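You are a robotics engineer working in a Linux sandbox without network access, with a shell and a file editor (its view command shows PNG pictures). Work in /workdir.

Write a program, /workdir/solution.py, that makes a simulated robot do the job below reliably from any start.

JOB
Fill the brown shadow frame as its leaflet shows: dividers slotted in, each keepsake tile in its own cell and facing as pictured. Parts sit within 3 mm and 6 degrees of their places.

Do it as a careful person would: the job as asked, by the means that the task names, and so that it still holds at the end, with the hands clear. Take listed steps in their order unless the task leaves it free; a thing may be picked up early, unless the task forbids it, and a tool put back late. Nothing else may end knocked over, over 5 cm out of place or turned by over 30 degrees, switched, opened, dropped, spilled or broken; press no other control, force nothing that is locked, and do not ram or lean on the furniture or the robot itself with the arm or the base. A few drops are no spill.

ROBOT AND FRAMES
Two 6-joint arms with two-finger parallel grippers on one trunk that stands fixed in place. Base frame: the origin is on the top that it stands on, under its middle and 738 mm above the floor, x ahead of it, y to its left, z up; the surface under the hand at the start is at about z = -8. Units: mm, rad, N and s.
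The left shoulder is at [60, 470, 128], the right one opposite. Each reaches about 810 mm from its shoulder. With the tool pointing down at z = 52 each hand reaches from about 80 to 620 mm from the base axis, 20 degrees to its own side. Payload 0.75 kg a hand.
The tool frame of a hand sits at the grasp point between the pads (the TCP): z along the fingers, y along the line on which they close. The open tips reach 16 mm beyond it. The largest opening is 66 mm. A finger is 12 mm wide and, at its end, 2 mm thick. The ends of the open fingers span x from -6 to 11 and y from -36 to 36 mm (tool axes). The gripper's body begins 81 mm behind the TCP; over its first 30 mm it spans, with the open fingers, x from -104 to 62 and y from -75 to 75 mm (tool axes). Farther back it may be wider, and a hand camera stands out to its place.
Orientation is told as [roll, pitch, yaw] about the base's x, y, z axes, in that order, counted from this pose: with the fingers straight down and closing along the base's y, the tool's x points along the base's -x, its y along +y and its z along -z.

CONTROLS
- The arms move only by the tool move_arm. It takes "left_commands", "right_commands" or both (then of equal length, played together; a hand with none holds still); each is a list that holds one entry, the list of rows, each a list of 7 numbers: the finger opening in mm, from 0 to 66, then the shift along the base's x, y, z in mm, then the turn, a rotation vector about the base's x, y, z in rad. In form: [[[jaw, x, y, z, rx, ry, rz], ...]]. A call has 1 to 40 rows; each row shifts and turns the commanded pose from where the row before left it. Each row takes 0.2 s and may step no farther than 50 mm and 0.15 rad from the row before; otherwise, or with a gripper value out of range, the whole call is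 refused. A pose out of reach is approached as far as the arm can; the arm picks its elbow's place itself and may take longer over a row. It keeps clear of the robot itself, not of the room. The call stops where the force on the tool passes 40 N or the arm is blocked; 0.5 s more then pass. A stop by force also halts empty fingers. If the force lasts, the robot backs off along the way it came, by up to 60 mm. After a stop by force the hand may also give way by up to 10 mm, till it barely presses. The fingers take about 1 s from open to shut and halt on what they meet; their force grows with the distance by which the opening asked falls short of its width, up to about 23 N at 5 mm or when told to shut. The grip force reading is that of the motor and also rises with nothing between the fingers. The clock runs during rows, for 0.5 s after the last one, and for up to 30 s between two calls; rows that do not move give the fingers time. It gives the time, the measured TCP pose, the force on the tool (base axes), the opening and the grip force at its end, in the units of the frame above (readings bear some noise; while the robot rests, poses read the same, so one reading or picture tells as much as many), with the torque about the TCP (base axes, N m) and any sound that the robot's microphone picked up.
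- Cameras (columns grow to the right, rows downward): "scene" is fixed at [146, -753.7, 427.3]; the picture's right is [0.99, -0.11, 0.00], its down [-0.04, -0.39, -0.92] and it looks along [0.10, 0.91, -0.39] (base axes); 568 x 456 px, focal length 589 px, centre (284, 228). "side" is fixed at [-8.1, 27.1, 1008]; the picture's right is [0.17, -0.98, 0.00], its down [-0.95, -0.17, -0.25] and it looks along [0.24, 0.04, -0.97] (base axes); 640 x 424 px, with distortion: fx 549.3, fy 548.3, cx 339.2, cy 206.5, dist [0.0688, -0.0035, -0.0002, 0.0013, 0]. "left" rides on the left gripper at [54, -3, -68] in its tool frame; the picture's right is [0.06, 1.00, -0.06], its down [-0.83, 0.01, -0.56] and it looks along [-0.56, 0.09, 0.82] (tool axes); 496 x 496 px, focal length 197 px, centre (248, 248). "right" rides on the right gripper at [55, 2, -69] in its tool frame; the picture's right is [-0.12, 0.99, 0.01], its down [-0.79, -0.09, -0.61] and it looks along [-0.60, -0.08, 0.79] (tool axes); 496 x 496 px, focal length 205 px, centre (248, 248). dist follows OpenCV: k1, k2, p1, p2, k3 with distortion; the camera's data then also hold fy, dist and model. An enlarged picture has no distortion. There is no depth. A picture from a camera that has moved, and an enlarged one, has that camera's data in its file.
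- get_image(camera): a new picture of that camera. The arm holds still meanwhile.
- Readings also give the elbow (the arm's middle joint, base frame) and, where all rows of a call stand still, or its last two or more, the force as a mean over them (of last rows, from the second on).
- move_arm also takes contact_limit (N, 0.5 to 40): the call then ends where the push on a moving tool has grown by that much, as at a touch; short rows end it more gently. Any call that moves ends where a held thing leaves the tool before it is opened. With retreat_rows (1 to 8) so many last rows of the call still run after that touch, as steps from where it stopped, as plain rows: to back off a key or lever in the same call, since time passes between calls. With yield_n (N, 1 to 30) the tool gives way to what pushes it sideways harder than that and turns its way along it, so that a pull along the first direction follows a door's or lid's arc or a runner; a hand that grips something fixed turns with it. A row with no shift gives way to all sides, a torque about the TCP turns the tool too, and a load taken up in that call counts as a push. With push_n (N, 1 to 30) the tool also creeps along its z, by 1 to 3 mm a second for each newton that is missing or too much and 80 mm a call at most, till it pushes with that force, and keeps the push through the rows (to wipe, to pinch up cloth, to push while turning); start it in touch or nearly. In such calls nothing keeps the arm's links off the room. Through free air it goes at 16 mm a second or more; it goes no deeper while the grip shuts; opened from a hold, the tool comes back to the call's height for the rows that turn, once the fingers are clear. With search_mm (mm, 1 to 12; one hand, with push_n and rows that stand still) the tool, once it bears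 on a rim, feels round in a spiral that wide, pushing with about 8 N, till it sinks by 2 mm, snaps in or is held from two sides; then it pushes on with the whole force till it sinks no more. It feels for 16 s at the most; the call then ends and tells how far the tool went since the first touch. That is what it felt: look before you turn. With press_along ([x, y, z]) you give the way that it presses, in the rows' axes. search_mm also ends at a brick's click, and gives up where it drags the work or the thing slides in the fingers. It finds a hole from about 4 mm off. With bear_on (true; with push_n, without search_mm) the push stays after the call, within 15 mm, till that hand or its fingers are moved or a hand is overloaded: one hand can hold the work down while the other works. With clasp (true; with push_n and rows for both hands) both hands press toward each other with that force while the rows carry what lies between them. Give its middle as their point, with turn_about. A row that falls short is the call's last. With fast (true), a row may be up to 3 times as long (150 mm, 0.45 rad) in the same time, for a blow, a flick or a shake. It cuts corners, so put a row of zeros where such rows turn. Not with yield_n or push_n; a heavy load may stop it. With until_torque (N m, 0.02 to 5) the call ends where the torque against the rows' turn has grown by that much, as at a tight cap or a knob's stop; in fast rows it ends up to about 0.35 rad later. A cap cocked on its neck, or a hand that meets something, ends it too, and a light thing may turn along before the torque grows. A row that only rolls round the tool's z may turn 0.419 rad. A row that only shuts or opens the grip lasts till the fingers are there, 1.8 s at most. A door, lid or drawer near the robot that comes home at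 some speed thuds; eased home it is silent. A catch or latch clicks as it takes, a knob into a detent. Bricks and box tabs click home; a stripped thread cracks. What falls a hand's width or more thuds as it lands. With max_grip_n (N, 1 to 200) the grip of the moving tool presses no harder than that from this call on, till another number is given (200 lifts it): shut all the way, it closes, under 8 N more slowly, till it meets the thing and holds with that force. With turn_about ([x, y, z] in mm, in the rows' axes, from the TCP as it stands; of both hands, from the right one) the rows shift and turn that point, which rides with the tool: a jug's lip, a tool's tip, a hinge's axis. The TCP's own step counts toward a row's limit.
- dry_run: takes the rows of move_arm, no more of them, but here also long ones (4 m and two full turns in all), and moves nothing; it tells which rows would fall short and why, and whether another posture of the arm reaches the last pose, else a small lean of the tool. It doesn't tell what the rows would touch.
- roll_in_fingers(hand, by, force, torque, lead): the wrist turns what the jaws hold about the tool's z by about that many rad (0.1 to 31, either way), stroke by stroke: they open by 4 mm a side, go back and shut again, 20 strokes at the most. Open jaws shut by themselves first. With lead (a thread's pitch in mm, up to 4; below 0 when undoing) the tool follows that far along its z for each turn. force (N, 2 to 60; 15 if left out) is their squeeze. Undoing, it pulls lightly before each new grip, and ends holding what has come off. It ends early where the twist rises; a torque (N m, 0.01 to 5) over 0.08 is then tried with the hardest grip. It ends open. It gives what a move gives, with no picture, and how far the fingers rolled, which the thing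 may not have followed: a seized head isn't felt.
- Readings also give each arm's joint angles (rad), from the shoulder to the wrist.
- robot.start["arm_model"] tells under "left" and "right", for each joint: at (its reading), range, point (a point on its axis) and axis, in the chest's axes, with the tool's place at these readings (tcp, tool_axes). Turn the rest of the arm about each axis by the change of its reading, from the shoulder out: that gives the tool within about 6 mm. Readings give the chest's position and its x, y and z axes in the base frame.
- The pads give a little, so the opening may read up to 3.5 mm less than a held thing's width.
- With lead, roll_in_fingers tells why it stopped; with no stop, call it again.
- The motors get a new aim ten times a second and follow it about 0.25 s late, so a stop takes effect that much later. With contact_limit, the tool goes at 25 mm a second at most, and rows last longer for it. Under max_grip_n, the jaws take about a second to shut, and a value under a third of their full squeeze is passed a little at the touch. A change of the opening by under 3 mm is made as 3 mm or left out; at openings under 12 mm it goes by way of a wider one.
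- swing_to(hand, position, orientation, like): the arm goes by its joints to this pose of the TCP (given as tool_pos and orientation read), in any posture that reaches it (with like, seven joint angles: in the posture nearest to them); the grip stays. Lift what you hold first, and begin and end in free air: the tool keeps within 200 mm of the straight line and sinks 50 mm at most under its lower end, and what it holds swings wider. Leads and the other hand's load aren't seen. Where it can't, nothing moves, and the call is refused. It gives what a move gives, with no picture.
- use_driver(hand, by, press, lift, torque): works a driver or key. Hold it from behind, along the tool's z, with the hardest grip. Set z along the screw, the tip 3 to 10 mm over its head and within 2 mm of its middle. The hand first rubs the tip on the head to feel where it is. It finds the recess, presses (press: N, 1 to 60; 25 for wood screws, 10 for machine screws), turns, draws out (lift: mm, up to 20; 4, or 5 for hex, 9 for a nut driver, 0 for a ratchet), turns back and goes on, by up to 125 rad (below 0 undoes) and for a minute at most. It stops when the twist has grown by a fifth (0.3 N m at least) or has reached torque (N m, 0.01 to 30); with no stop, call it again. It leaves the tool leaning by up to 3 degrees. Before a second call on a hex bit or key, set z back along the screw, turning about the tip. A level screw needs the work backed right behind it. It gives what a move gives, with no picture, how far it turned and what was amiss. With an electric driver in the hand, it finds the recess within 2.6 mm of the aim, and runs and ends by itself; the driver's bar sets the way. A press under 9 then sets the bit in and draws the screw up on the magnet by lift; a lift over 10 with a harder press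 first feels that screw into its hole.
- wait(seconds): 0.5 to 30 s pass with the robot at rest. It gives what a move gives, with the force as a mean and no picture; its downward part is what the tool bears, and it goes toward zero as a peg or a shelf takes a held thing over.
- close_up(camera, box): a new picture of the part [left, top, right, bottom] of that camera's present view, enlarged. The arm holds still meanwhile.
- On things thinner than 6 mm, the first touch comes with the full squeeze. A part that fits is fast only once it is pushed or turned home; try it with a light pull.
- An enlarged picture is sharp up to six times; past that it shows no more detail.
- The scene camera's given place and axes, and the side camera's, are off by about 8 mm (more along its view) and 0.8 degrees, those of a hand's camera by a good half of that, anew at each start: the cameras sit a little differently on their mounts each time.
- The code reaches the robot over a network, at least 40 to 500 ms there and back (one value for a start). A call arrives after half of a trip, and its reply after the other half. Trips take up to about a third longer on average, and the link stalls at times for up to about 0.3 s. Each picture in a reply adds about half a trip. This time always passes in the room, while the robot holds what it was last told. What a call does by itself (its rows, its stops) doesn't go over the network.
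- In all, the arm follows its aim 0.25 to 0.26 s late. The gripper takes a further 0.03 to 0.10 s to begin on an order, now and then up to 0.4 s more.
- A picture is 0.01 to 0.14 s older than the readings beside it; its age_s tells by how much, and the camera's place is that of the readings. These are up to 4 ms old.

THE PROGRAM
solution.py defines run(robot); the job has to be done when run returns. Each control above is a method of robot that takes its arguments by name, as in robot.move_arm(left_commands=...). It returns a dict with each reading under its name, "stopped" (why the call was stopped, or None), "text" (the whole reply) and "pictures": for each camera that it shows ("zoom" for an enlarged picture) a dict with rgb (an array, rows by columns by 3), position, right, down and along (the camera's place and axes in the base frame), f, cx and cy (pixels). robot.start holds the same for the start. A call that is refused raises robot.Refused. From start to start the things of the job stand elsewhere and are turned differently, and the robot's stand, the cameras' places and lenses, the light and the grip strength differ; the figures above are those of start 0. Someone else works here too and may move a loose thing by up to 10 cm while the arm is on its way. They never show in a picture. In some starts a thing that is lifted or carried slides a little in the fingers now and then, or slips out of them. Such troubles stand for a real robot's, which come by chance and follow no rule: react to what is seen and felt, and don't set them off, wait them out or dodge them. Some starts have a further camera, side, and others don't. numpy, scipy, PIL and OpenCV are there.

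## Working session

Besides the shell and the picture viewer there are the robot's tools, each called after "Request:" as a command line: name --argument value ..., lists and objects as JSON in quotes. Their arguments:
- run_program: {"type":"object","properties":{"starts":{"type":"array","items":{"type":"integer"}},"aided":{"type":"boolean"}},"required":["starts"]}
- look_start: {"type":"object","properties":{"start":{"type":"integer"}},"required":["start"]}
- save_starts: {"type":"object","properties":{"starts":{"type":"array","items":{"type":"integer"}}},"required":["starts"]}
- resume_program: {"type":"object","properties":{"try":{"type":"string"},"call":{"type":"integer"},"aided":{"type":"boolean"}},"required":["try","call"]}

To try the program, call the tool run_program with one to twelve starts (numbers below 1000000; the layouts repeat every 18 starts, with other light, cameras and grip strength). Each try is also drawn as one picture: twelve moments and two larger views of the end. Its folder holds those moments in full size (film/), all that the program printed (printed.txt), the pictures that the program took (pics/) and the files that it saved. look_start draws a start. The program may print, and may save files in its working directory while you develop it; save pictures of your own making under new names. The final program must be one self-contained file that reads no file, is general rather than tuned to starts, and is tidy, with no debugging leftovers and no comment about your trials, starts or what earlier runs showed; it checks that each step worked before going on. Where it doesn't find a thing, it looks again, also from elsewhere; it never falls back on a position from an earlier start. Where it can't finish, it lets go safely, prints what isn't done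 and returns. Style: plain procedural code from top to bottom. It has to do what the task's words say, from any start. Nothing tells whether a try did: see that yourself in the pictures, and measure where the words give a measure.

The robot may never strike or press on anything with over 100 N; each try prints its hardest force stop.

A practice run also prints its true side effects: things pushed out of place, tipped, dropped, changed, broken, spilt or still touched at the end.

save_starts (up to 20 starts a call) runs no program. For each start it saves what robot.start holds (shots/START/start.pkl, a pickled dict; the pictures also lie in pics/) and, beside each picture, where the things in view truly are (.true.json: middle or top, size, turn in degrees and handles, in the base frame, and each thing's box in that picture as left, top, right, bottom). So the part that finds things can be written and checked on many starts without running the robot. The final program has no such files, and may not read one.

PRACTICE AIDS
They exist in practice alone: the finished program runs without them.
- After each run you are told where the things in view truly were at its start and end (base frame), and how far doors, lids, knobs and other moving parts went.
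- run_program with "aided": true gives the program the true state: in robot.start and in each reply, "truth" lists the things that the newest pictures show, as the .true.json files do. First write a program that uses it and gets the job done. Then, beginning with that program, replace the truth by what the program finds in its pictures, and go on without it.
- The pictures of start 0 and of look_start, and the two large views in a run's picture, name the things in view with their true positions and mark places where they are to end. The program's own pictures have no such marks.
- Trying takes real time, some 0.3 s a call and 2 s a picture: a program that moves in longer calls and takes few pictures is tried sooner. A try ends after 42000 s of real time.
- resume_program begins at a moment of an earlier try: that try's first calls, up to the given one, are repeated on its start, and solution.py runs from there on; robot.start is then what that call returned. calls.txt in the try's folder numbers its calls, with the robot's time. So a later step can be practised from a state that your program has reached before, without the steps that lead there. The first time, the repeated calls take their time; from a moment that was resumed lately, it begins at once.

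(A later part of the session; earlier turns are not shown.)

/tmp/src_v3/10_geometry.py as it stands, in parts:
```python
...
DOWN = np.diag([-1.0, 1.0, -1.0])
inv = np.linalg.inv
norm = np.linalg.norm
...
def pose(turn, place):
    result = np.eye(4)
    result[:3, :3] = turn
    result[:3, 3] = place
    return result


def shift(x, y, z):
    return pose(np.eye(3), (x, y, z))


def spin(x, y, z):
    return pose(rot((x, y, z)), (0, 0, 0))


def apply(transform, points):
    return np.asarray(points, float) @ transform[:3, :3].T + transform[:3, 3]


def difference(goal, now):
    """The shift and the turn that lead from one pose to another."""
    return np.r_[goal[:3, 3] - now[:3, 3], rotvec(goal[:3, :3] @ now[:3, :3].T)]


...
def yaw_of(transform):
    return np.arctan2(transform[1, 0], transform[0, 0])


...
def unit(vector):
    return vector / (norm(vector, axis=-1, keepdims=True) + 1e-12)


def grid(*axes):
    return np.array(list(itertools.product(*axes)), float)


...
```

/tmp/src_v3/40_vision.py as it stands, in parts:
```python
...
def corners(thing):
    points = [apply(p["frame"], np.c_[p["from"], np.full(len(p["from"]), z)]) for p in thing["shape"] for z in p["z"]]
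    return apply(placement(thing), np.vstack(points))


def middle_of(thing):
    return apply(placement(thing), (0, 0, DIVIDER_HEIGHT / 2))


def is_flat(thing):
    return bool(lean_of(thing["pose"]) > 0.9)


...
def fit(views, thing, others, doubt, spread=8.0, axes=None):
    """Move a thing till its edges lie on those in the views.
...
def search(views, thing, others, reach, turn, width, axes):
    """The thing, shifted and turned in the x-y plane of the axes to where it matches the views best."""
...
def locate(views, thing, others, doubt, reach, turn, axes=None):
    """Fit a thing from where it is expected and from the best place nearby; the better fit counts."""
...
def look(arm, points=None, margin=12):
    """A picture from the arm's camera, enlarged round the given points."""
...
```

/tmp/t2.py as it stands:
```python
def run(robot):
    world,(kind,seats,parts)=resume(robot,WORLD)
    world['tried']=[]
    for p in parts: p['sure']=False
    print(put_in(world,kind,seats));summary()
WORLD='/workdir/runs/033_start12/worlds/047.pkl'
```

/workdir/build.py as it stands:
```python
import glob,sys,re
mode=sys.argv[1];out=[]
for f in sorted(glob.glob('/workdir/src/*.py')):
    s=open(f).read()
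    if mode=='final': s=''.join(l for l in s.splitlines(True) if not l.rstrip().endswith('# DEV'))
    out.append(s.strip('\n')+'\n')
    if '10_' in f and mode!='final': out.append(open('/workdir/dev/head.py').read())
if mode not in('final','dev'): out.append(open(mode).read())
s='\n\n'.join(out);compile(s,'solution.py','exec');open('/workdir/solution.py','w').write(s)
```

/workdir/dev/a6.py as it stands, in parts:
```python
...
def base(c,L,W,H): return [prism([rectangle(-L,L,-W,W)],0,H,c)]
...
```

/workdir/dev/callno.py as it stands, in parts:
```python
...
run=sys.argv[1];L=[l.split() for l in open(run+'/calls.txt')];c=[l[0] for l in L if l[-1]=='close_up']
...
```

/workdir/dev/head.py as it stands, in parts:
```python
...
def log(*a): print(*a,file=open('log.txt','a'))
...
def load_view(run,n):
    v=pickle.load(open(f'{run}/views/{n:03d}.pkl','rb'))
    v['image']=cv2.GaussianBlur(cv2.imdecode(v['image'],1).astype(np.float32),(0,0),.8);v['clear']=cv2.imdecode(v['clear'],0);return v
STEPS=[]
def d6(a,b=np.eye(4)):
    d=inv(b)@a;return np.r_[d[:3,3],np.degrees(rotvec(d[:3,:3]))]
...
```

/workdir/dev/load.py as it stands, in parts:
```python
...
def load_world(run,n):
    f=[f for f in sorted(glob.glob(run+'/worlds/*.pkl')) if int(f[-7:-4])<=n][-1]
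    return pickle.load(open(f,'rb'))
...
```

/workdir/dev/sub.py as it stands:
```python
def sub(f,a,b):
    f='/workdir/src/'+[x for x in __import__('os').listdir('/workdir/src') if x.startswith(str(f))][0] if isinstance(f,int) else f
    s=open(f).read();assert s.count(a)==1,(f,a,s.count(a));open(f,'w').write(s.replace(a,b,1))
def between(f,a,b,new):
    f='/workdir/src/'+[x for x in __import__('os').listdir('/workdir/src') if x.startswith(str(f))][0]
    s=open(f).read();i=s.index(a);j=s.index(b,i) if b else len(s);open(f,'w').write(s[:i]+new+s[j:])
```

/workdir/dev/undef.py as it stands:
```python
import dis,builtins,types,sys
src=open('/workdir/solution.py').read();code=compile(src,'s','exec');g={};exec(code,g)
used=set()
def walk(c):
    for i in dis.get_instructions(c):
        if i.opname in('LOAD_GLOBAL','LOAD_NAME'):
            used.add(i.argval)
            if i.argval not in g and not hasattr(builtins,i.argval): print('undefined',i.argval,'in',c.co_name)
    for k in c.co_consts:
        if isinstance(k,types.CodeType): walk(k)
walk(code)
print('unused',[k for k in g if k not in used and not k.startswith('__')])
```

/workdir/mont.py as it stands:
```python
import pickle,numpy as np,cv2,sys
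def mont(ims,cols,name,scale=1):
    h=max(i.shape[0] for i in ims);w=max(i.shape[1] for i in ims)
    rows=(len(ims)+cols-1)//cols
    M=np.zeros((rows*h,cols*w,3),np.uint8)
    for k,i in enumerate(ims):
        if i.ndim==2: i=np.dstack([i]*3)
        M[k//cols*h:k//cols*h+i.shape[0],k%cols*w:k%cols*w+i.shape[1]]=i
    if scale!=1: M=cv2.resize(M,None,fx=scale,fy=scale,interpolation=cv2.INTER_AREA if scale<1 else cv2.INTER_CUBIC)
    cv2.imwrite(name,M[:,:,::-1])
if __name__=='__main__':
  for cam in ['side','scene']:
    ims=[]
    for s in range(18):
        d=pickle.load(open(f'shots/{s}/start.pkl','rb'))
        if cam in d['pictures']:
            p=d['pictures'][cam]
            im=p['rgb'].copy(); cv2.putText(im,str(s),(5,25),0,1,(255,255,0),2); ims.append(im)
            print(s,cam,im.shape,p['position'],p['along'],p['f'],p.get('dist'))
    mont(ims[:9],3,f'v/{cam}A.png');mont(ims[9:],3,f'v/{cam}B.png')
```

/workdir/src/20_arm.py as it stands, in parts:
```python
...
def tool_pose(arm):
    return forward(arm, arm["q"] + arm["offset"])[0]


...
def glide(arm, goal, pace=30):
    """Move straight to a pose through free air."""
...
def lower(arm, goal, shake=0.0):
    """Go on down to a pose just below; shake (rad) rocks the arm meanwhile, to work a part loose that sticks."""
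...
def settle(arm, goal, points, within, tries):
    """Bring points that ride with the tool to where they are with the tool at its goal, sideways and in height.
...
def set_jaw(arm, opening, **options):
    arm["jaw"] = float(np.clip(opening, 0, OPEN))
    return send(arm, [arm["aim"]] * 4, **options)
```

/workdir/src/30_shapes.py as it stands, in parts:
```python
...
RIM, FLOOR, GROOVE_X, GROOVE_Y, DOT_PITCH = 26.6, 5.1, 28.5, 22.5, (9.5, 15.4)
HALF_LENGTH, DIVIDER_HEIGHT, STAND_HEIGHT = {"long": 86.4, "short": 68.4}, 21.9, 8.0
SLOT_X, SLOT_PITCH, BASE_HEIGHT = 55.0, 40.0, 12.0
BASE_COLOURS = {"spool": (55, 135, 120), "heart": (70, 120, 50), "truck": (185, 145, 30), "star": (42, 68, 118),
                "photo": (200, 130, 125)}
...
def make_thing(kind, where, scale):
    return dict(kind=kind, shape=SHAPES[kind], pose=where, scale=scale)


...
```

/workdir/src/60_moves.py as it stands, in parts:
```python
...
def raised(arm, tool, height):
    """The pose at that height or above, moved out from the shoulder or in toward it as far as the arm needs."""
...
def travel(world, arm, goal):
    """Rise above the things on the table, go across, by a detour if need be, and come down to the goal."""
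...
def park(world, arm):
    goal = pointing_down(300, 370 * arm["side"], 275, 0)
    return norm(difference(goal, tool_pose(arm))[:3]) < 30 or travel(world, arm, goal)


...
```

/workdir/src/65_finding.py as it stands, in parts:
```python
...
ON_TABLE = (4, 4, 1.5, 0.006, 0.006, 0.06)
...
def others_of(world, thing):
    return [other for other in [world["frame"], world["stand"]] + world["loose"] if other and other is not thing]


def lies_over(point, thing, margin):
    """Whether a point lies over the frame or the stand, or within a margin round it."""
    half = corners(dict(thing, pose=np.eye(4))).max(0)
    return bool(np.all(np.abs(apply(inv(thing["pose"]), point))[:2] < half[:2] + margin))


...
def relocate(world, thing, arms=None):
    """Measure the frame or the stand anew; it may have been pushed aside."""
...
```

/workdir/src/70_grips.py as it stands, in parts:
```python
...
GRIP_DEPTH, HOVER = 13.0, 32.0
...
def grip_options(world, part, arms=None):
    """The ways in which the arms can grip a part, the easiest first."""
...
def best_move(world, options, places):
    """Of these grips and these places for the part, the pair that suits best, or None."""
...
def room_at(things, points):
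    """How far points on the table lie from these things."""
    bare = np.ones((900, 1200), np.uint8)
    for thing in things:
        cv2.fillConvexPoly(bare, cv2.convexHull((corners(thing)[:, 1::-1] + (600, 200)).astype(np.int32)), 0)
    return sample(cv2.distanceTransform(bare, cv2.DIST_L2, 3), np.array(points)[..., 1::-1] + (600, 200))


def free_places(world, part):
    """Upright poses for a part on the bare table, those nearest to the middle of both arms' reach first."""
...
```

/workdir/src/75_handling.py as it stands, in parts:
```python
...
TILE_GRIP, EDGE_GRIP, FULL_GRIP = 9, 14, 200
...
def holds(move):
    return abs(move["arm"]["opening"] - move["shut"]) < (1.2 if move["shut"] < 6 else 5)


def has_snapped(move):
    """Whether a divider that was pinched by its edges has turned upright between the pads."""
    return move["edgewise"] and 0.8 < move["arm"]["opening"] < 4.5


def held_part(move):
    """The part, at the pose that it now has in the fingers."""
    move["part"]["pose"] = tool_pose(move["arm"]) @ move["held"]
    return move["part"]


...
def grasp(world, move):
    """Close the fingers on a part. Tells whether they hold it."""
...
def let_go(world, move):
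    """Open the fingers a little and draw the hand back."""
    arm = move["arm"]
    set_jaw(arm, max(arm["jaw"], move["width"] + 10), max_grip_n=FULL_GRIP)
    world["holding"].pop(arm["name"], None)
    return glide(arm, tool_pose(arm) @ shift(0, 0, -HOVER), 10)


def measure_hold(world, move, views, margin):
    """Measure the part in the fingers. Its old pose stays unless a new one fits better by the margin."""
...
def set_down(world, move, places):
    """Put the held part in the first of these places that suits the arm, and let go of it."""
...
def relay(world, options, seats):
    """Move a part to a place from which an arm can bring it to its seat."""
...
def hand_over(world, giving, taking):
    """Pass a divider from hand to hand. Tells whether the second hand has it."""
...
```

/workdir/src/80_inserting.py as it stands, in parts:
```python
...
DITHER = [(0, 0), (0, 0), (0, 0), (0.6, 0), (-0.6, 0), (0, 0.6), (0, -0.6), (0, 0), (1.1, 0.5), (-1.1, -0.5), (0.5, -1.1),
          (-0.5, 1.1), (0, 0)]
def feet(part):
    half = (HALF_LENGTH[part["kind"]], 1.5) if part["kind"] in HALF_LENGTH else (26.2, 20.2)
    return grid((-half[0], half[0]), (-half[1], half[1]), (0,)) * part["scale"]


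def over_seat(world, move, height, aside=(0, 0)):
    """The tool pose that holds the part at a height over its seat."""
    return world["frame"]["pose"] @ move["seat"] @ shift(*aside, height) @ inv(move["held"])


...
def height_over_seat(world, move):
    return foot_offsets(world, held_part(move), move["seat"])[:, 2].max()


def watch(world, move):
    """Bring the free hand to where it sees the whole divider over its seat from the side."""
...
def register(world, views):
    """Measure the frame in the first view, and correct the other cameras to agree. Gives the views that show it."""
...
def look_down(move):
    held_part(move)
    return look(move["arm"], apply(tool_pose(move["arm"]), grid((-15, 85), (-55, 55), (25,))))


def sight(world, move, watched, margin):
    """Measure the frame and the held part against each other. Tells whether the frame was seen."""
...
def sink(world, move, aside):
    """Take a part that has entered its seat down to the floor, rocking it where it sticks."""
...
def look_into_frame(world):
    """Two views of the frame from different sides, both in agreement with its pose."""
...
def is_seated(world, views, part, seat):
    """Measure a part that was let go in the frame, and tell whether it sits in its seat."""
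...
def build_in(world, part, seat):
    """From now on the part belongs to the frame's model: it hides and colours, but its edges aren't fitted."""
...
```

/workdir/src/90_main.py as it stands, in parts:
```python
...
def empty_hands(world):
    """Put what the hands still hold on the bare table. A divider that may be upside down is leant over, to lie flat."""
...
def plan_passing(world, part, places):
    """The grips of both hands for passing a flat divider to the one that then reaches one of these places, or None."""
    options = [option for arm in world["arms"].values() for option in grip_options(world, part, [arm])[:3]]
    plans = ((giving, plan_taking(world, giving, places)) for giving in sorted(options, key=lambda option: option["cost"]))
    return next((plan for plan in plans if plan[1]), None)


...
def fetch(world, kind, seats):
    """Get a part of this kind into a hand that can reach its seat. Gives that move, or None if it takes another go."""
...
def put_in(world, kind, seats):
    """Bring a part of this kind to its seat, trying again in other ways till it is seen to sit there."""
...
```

View /workdir/v/m.png

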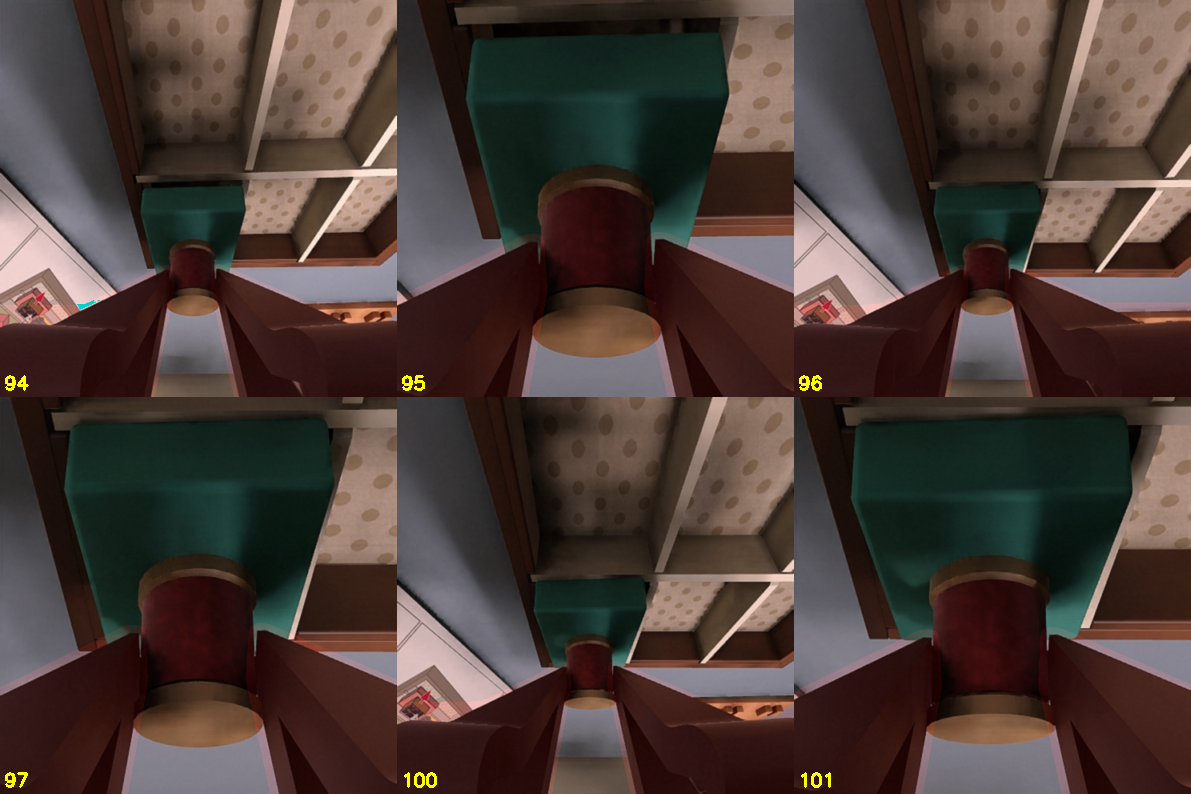

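```bash
cd /workdir && cp -r src /tmp/src_v4 && cat dev/sub.py && cat > /tmp/e1.py <<'E'
import sys; sys.path.insert(0,'/workdir/dev')
from sub import sub, between
# seated check by the top edge
between(80,'def is_seated(','def build_in(','''def is_seated(world, views, part, seat):
    """Measure a part that lies in the frame, and tell by its top edges whether it sits in its seat."""
    place = world["frame"]["pose"] @ seat
    starts = [place @ shift(0, 0, height) for height in (0, 5, 11)] + [part["pose"]]
    fits = [fit(views, dict(part, pose=start), others_of(world, part), (2, 2, 4, 0.015, 0.04, 0.03), 5) for start in starts]
    found = max(fits, key=lambda fitted: fitted["score"] + 0.08 * (fitted is fits[0]))
    part["pose"], part["sure"] = found["pose"], found["score"] > 0.4
    top = feet(part) + (0, 0, DIVIDER_HEIGHT if part["kind"] in HALF_LENGTH else BASE_HEIGHT)
    offsets = apply(inv(place) @ part["pose"], top) - top
    log("seated?", part["kind"], views and views[0]["n"], np.array([f["score"] for f in fits]), d6(found["pose"], place))  # DEV
    return part["sure"] and np.abs(offsets.mean(0)).max() < 3 and np.abs(offsets).max() < 4.5


''')
sub(80,'relocate(world, world["frame"], [arm])','relocate(world, world["frame"], [arm["other"]])')
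between(80,'def insert(','def look_into_frame(','''def peck(world, move, watched):
    """Lower the part into its seat. Where it lands on an edge, lift it and try again a little aside, away from that edge."""
    arm, part, rim, drift = move["arm"], move["part"], (RIM - FLOOR) * world["scale"], np.zeros(2)
    for dither in DITHER:
        aside = drift + dither
        settle(arm, over_seat(world, move, rim + 3, aside), apply(move["held"], feet(part)), (0.55, 1.2), 9)
        log("  peck", aside, STEPS[-1][1], d6(held_part(move)["pose"], world["frame"]["pose"] @ move["seat"]))  # DEV
        lower(arm, over_seat(world, move, rim - 6, aside))
        if not (holds(move) and sight(world, move, watched, 0.08)):
            break
        if height_over_seat(world, move) < rim - 3 and sink(world, move, aside):
            return True
        tipped = (inv(world["frame"]["pose"] @ move["seat"]) @ part["pose"])[:2, 2]
        drift += 0.7 * unit(tipped) * (norm(tipped) > 0.03)
        if norm(difference(move["held"], inv(move["grip"]))[3:]) > 0.4:
            break
    return False


def insert(world, move):
    """Carry the held part to the frame, which may have been moved, and put it into its seat. Tells whether it went in."""
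    arm, part, rim = move["arm"], move["part"], (RIM - FLOOR) * world["scale"]
    for _ in range(3):
        if not (travel(world, arm, over_seat(world, move, rim + HOVER)) and holds(move)):
            return False
        if register(world, [look_down(move)]):
            watched = part["kind"] in HALF_LENGTH and watch(world, move)
            glide(arm, over_seat(world, move, rim + 12), 12)
            settle(arm, over_seat(world, move, rim + 6), apply(move["held"], feet(part)), (2, 2), 3)
            if sight(world, move, watched, 0 if watched else 0.08):
                return peck(world, move, watched)
        if not relocate(world, world["frame"], [arm["other"]]):
            return False
    return False


''')
between(90,'def put_in(','def run(','''def put_in(world, kind, seats):
    """Bring a part of this kind to its seat, trying again in other ways till it is seen to sit there."""
    world["tried"] = []
    for _ in range(14):
        move = fetch(world, kind, seats)
        if move:
            move["seat"] = inv(world["frame"]["pose"]) @ move["place"]
            if insert(world, move):
                let_go(world, move)
        empty_hands(world)
        for part in [part for part in world["loose"] if part["kind"] == kind and lies_over(middle_of(part), world["frame"], 0)]:
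            seat = min(seats, key=lambda seat: norm(difference(world["frame"]["pose"] @ seat, part["pose"])[3:]))
            if is_seated(world, look_into_frame(world), part, seat):
                build_in(world, part, seat)
                return True
    return False


''')
between(75,'def let_go(','def measure_hold(','''def let_go(world, move):
    """Open the fingers a little and draw them off the part."""
    arm = move["arm"]
    set_jaw(arm, max(arm["jaw"], move["width"] + 10), max_grip_n=FULL_GRIP)
    world["holding"].pop(arm["name"], None)
    away = -tool_pose(arm)[:3, 2] if move["edgewise"] else (tool_pose(arm) @ inv(move["grip"]))[:3, 2]
    return glide(arm, shift(*HOVER * away) @ tool_pose(arm), 10)


''')
between(75,'def lift(','def set_down(','''def pry(move):
    """Raise a flat divider a little and roll it toward upright, so that it can't stay wedged between the stand's blocks."""
    part, tool = held_part(move), tool_pose(move["arm"])
    axes = shift(*middle_of(part)) @ spin(0, 0, yaw_of(part["pose"]))
    rolls = [axes @ shift(0, 0, 11) @ spin(roll, 0, 0) @ inv(axes) for roll in (0.5, -0.5)]
    rolls.sort(key=lambda roll: -abs((roll @ part["pose"])[2, 2]))
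    return any(glide(move["arm"], roll @ tool, 3) for roll in rolls)


def lift(world, move):
    """Grip a part and lift it. Tells whether it came along."""
    arm = move["arm"]
    log("== pick", move["part"]["kind"], arm["name"], round(move["cost"], 1), d6(move["grip"] @ pose(DOWN, 0)))  # DEV
    if not grasp(world, move):
        return False
    move["stood"], above = dict(move["part"]), raised(arm, tool_pose(arm), tool_pose(arm)[2, 3] + HOVER)
    if move["edgewise"] and not has_snapped(move) and lies_over(middle_of(move["part"]), world["stand"], 0):
        pry(move)
    return glide(arm, above, 10) and holds(move)


def stays_behind(world, move, base):
    """Whether the stand or the frame is still seen on the table now that a divider has been lifted off it."""
    others = [thing for thing in others_of(world, base) if thing is not move["part"]]
    before, after = (locate([view], base, others + [divider], ON_TABLE, 12, 0.08)["score"]
                     for view, divider in ((move["view"], move["stood"]), (look(move["arm"]), move["part"])))
    log("  stays?", base["kind"], round(before, 2), round(after, 2))  # DEV
    return after >= 0.6 * before


def pick(world, move):
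    """Lift a part and see that it came alone and how it hangs. A divider that brings its base along is put back."""
    arm, part = move["arm"], move["part"]
    if not (park(world, arm["other"]) and lift(world, move)):
        return False
    held_part(move)
    bases = [base for base in (world["stand"], world["frame"]) if lies_over(middle_of(move["stood"]), base, 0)]
    if part["kind"] in BASE_COLOURS:
        measure_hold(world, move, [look(arm, corners(part))], 0)
    elif not all(stays_behind(world, move, base) for base in bases):
        world["stuck"].append(move["stood"])
        lower(arm, move["stood"]["pose"] @ inv(move["held"]))
        held_part(move)
        let_go(world, move)
        return False
    return True


''')
between(75,'def relay(','def hand_over(','''def relay(world, options, seats, limit):
    """Move a part to a place from which an arm can bring it to its seat at a cost under the limit. Tells whether there is one."""
    part = min(options, key=lambda option: option["cost"])["part"]
    without = dict(world, loose=[thing for thing in world["loose"] if thing is not part])
    for place in free_places(world, part)[:90:3]:
        move = best_move(world, [option for option in options if option["part"] is part], [place])
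        onward = move and move["cost"] < 12 and best_move(without, grip_options(without, dict(part, pose=place)), seats)
        if onward and onward["cost"] < limit:
            if pick(world, move):
                set_down(world, move, [place] + free_places(world, part))
            return True
    return False


''')
sub(90,'''    if options and (not move or move["cost"] > min(option["cost"] for option in options) + 6) and relay(world, options, places):
        return None
''','''    cost = move["cost"] if move else np.inf
    awkward = options and cost > (min(option["cost"] for option in options) + 6 if kind in HALF_LENGTH else 2)
    if awkward and relay(world, options, places, min(4, cost - 1.5)):
        return None
''')
E
python3 /tmp/e1.py && python3 build.py dev && python3 dev/undef.py; grep -h "== pick" runs/044_start{54,55,56,57,58,60,61,63,68}/log.txt | grep -v -E "long|short|stroke" | awk '{print $3,$4,$5}' | paste -sd'|'; cat dev/go.sh; cat dev/callno.py
```

```text
def sub(f,a,b):
    f='/workdir/src/'+[x for x in __import__('os').listdir('/workdir/src') if x.startswith(str(f))][0] if isinstance(f,int) else f
    s=open(f).read();assert s.count(a)==1,(f,a,s.count(a));open(f,'w').write(s.replace(a,b,1))
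def between(f,a,b,new):
    f='/workdir/src/'+[x for x in __import__('os').listdir('/workdir/src') if x.startswith(str(f))][0]
    s=open(f).read();i=s.index(a);j=s.index(b,i) if b else len(s);open(f,'w').write(s[:i]+new+s[j:])
unused ['STAT', 'load_view', 'save', 'resume', 'truth', 'run']
heart right 1.2|spool right 2.3|truck left 1.4|photo right 0.1|star right 1.1|heart right 1.2|spool right 0.1|truck right 0.2|photo right 1.2|star right 0.2|heart right 0.6|spool right 2.6|spool left 0.1|truck right 0.1|photo right 0.1|star right 1.5|heart right 2.9|spool left 2.7|truck right 1.8|photo right 0.1|star right 1.2|heart right 2.7|spool right 0.7|truck right 0.1|photo right 0.2|star right 0.1|heart right 0.1|spool right 0.1|truck right 0.2|photo right 1.6|star right 3.2|heart right 1.2|spool right 2.8|truck right 1.3|photo right 0.2|star right 1.3|heart right 0.2|spool left 0.2|spool left 1.3|truck right 2.9|photo right 0.3|star right 1.3|heart right 2.9|spool left 0.1|truck right 0.3|photo right 0.3|star right 0.7
(cat /workdir/dev/t_go.py; echo "WORLD='/workdir/runs/$1/worlds/$2.pkl'") > /tmp/t2.py; python3 /workdir/build.py /tmp/t2.py
import sys,glob
run=sys.argv[1];L=[l.split() for l in open(run+'/calls.txt')];c=[l[0] for l in L if l[-1]=='close_up']
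print({f[-7:-4]:int(c[int(f[-7:-4])-1]) for f in sorted(glob.glob(run+'/worlds/*'))})
```

```bash
cd /workdir && cat > /tmp/e2.py <<'E'
import sys; sys.path.insert(0,'/workdir/dev')
from sub import sub, between
sub(65,'if best["score"] > 0.5 and best["count"] > 150:\n            found.append(best)','if best["score"] > (0.72 if is_flat(best) else 0.55) and best["count"] > 150:\n            found.append(best)')
E
python3 /tmp/e2.py; cat > /tmp/s1.py <<'E'
exec(open('/workdir/dev/load.py').read())
import re
def log(*a): pass
for run in sys.argv[1:]:
    L=[l for l in open(run+'/log.txt') if l.startswith('seated?')][:9]
    out=[]
    for l in L[:-1]:
        n=int(l.split()[2])
        try: world,(kind,seats,parts)=pickle.load(open(sorted(f for f in glob.glob(run+'/worlds/*') if int(f[-7:-4])>=n+1)[0],'rb'))
        except Exception as e: continue
        views=register(world,[load_view(run,n),load_view(run,n+1)])
        part=make_thing(kind,world['frame']['pose']@seats[0]@shift(0,0,50),world['scale'])
        place=world['frame']['pose']@seats[0]
        fits=[fit(views,dict(part,pose=place@shift(0,0,h)),others_of(world,part),(2,2,4,.015,.04,.03),5)['score'] for h in (0,5,11)]
        out.append(f"{kind[:2]} {max(fits):.2f}")
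    real=[re.search(r'\[(.*?)\]',l).group(1).split()[0] for l in L]
    print(run[-2:],'empty:',*out,'| real:',*real)
E
for s in 54 55 56 57 58 60 61 63 68; do python3 /tmp/s1.py runs/044_start$s & done; wait; nproc
```

```text
54 empty: lo 0.26 sh 0.20 sh 0.17 he 0.17 sp 0.16 tr 0.15 ph 0.27 st 0.12 | real: 0.97 0.96 0.87 0.85 0.66 0.74 0.6 0.89 0.95
68 empty: lo 0.24 sh 0.16 sh 0.13 he 0.17 sp 0.13 tr 0.18 ph 0.23 st 0.15 | real: 0.89 0.83 0.99 0.83 0.65 0.57 0.6 0.78 0.74
60 empty: lo 0.17 sh 0.17 sh 0.18 he 0.22 sp 0.14 tr 0.20 ph 0.26 st 0.15 | real: 0.98 0.98 0.96 0.97 0.7 0.68 0.69 0.88 0.85
57 empty: lo 0.23 sh 0.19 sh 0.21 he 0.21 sp 0.15 tr 0.14 ph 0.27 st 0.17 | real: 0.98 0.98 0.98 0.92 0.91 0.76 0.69 0.82 0.8
58 empty: lo 0.17 sh 0.16 sh 0.14 he 0.18 sp 0.15 tr 0.14 ph 0.25 st 0.11 | real: 0.94 0.84 0.85 0.99 0.61 0.76 0.67 0.87 0.77
56 empty: lo 0.26 sh 0.18 sh 0.17 he 0.27 sp 0.23 tr 0.16 ph 0.23 st 0.11 | real: 0.97 0.93 0.92 0.94 0.66 0.84 0.69 0.72 0.76
55 empty: lo 0.17 sh 0.14 sh 0.14 he 0.15 sp 0.16 tr 0.12 ph 0.33 st 0.11 | real: 0.84 0.98 0.89 0.84 0.63 0.65 0.65 0.89 0.7
61 empty: lo 0.23 sh 0.15 sh 0.18 he 0.13 sp 0.21 tr 0.11 ph 0.21 st 0.10 | real: 0.83 0.79 0.94 0.87 0.8 0.58 0.63 0.82 0.89
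63 empty: lo 0.21 sh 0.16 sh 0.16 he 0.20 sp 0.21 tr 0.14 ph 0.18 st 0.12 | real: 0.95 0.98 0.88 0.93 0.66 0.67 0.61 0.78 0.85
2
```

```bash
cd /workdir && sed -i 's/found\["pose"\], found\["score"\] > 0.4$/found["pose"], found["score"] > 0.45/' src/80_inserting.py && grep -n '0.45' src/80_inserting.py; python3 dev/callno.py runs/044_start62 | cut -c1-200; cat dev/t_go.py; sh dev/go.sh 044_start62 066
```

```text
144:    part["pose"], part["sure"] = found["pose"], found["score"] > 0.45
{'031': 103, '035': 135, '044': 180, '048': 211, '057': 255, '066': 301, '079': 377, '089': 441, '099': 501, '109': 563, '119': 620, '129': 680, '142': 763, '155': 849, '168': 925, '178': 983, '188': 
def run(robot):
    world,(kind,seats,parts)=resume(robot,WORLD)
    world['tried']=[]
    for p in parts: p['sure']=False
    print(put_in(world,kind,seats));summary()
```

Request:
resume_program --try "044_start62" --call 301

```text
start 62: the program ran to its end; ended at 1153 s after 234 calls; force stops 0; side effects: none; picture: runs/045_start62/film.png
truly, at the start (base frame, mm): shadow frame middle [191.0, -27.0, 8.0], turned 173.0 degrees; long divider middle [274.0, 214.0, 13.0], turned -79.0 degrees; short divider middle [334.0, 229.0, 13.0], turned 109.0 degrees; long divider middle [314.0, 220.0, 13.0], turned -79.0 degrees; short divider middle [396.0, 243.0, 13.0], turned 107.0 degrees; toy truck tile middle [350.0, -161.0, 12.0], turned 120.0 degrees; thread spool tile middle [384.0, -390.0, 15.0], turned -48.0 degrees; heart tile middle [57.0, -152.0, 11.0], turned 45.0 degrees; star tile middle [174.0, -291.0, 11.0], turned -94.0 degrees; photo block tile middle [304.0, -255.0, 11.0], turned 109.0 degrees; divider stand middle [338.0, 226.0, 2.0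], turned -73.0 degrees; frame leaflet middle [570.0, 74.0, 116.0], turned -82.0 degrees; pink album page middle [316.0, -533.0, 14.0], turned -124.0 degrees
truly, at the end (base frame, mm): shadow frame middle [190.0, -30.0, 8.0], turned 173.0 degrees; long divider middle [192.0, -7.0, 10.0], turned -6.0 degrees; short divider middle [161.0, -27.0, 10.0], turned -97.0 degrees; long divider middle [187.0, -52.0, 10.0], turned -6.0 degrees; short divider middle [218.0, -33.0, 10.0], turned 83.0 degrees; toy truck tile middle [350.0, -161.0, 12.0], turned 120.0 degrees; thread spool tile middle [384.0, -390.0, 15.0], turned -48.0 degrees; heart tile middle [57.0, -152.0, 11.0], turned 45.0 degrees; star tile middle [174.0, -291.0, 11.0], turned -94.0 degrees; photo block tile middle [304.0, -255.0, 11.0], turned 109.0 degrees; divider stand middle [335.0, 228.0, 2.0], turned -76.0 degrees; frame leaflet middle [570.0, 74.0, 116.0], turned -82.0 degrees
True
r shL[STOP stopped in row 7 (left hand): the h]vr shL[STOP stopped in row 8 (left hand): the h]vr shL[STOP stopped in row 10 (left hand): the ]v?r shRvr shL.? pics 37 cpu 107
```

```bash
cd /workdir && grep -v -E "^    frame|^  sink|^  peck|^  sight" runs/045_start62/log.txt | cut -c1-130
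```

```text
relocate stand 1 0.7720381021499634 0.9459459459459459 [ 0.88  3.83 -0.49  0.06  0.02  0.56]
  divider short True 39 0.97 392 [328.63 230.45   6.39]
  divider long True 22 0.33 392 [473.37 164.47  -3.21]
== pick short left 1.0 [-36.94  11.72  11.71  -0.   122.79 131.62]
hover 4 0.96 174 [ 0.71  0.42  0.94 -0.92  0.23  0.4 ]
  pressing [-0.2  1.6  9.8] [0.67 0.08 1.48]
  pressing [ 0.6 -0.7 -0.2] [-0.17  0.33  1.49]
shut 21.1 21.9 [ 0.39 -0.09 -1.5   0.    0.    0.  ]
STOP stopped in row 7 (left hand): the held thing left the tool; the commanded pose is now the measured one []
set down False [321.4  229.88  38.06]
relocate stand 5 0.7573577761650085 0.9675925925925926 [-3.42 -3.22 -0.03  0.03  0.02  0.42]
  divider short True 39 0.89 411 [332.27 228.06   5.38]
== pick short left 1.7 [ 22.57  11.94  11.49  -0.   124.06 130.42]
hover 8 0.91 185 [ 0.8   1.24  0.64 -0.04  0.17  0.06]
  pressing [-0.1  0.3  2.9] [-0.27 -0.36  1.15]
  pressing [ 0.5 -0.2  6.6] [-0.25 -0.33  1.15]
shut 21.0 21.9 [-0.32 -0.3  -1.13 -0.   -0.   -0.  ]
STOP stopped in row 8 (left hand): the held thing left the tool; the commanded pose is now the measured one []
set down False [319.52 227.58  34.24]
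relocate stand 9 0.7760677337646484 0.9438202247191011 [-0.21  0.86  0.18 -0.08  0.02  0.58]
  divider short True 37 0.84 397 [330.86 229.69   6.07]
== pick short left 2.1 [ -43.91  -11.95   10.31    0.   -130.34  124.14]
hover 12 0.71 168 [-0.43 -0.9  -0.76 -0.05 -0.13  0.03]
  pressing [0.6 0.6 4.6] [0.38 0.25 1.05]
  pressing [-0.8  1.1  2.1] [0.06 0.52 1.05]
shut 21.0 21.9 [ 0.47  0.14 -1.04  0.   -0.   -0.  ]
  stays? stand 0.97 0.99
    hold 14 [0.46 0.59] 92 [-1.03 -2.09 -0.04 -7.36  0.48 -0.78]
  offered 15 0.59 302 [ 2.2  -1.25  1.82 -9.11 -0.34  2.  ]
hover 16 0.67 58 [-0.16 -2.64  0.48  0.67  0.22  0.  ]
STOP stopped in row 10 (left hand): the held thing left the tool; the commanded pose is now the measured one []
set down False [221.53   1.36 122.93]
seated? short 17 [0.09 0.14 0.14 0.21] [-36.15  61.21 120.67 -48.25  35.31 -74.99]
relocate stand 19 0.8665359020233154 0.9865168539325843 [ 0.23  0.91 -0.34  0.01 -0.04  1.15]
  divider short True 36 0.94 470 [256.49 -50.69  26.62]
== pick short right 0.3 [ 57.84  10.33  12.82 -79.45   0.     0.  ]
hover 22 0.95 151 [-0.3   1.   -0.32  5.65  0.15 -0.49]
  pressing [-0.1 -1.1  1.3] [ 0.13 -0.62 -0.34]
  pressing [2.  0.3 0.6] [-0.9  -2.4  -2.38]
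shut 21.1 22.0 [ 1.05 -2.63  2.16  0.01  0.    0.  ]
  stays? frame 0.97 0.97
set down True [349.85  -0.32   3.44]
relocate stand 24 0.8658807873725891 0.9865168539325843 [-0.18 -0.07  0.26  0.    0.03 -0.02]
  divider short True 41 1.0 277 [338.3   -1.76  -1.36]
== pick short left 0.4 [  50.44  -12.43   10.98    0.   -126.86  127.69]
hover 27 0.94 260 [-0.01  0.02 -1.2   0.01 -0.06 -0.08]
  pressing [-0.4  0.2  2. ] [ 0.03 -0.06  1.01]
  pressing [0.6 0.4 1.8] [-0.07 -0.06  1.01]
shut 21.2 21.8 [-0.09 -0.07 -1.   -0.   -0.    0.  ]
    hold 28 [0.07 0.67] 239 [-0.28  5.39  0.26  0.5   0.27 -4.51]
  offered 29 0.95 221 [ 0.29 -0.52  0.75 -0.95  0.    0.02]
hover 30 0.98 159 [ 0.29 -1.01 -1.08  0.13 -0.38  0.1 ]
shut 2.2 3.0 [ 0.    1.42 -1.27 -0.    0.    0.01]
    hold 32 [0.4  0.48] 310 [ 0.03 -0.    1.62 -0.04  2.7  -0.2 ]
    hold 34 [0.35 0.49] 268 [ 0.7   0.3  -2.74  0.2  -3.54 -0.15]
seated? short 36 [0.99 0.99 0.99 0.99] [ 0.52 -0.21  0.2   0.11 -0.03 -0.1 ]
```

```bash
cd /workdir && cat > /tmp/e3.py <<'E'
import sys; sys.path.insert(0,'/workdir/dev')
from sub import sub, between
sub(70,'''    for x, turn in itertools.product((220, 170, 280), (0, np.pi)):
        meeting = shift(x, 0, world["table"] + 130) @''','''    spots = grid((220, 170, 280, 340), (0, -70, 70))
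    order = np.argsort(-np.minimum(room_at(others_of(world, part) + [world["leaflet"]], spots[None])[0], 50), kind="stable")
    for (x, y), turn in itertools.product(spots[order], (0, np.pi)):
        meeting = shift(x, y, world["table"] + 130) @''')
sub(70,'"""Where the other hand can take a flat divider over by its faces, and by which grip, so as to reach a seat. Or None."""','"""Where, over bare table if may be, and how the other hand can take a flat divider over so as to reach a seat. Or None."""')
sub(90,'for _ in range(14):','for _ in range(16):')
E
python3 /tmp/e3.py; python3 build.py dev; python3 dev/undef.py; cat > /tmp/s2.py <<'E'
exec(open('/workdir/dev/load.py').read())
for run,n in (('runs/044_start62',66),('runs/044_start66',71),('runs/044_start66',232)):
    world,(kind,seats,parts)=load_world(run,n)
    t=time.time();p=plan_passing(world,parts[0],[world['frame']['pose']@s for s in seats])
    print(run,n,p and (p[0]['arm']['name'],p[0]['cost'],p[1]['cost'],p[1]['meeting'][:3,3]),world['frame']['pose'][:3,3],time.time()-t)
E
python3 /tmp/s2.py
```

```text
unused ['STAT', 'load_view', 'save', 'resume', 'truth', 'run']
runs/044_start62 66 ('left', np.float64(0.9601925054092673), np.float64(1.0343581231952006), array([340. ,   0. , 126.4])) [184.74 -28.25  -3.54] 2.2494454383850098
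runs/044_start66 71 ('right', np.float64(0.17559870673822137), np.float64(2.3369153961932123), array([220.  , -70.  , 121.96])) [333.29  47.72  -7.5 ] 2.355358362197876
runs/044_start66 232 ('left', np.float64(0.909186682827884), np.float64(1.041890543879374), array([220.  , -70.  , 121.96])) [333.29  47.72  -7.5 ] 2.119265079498291
```

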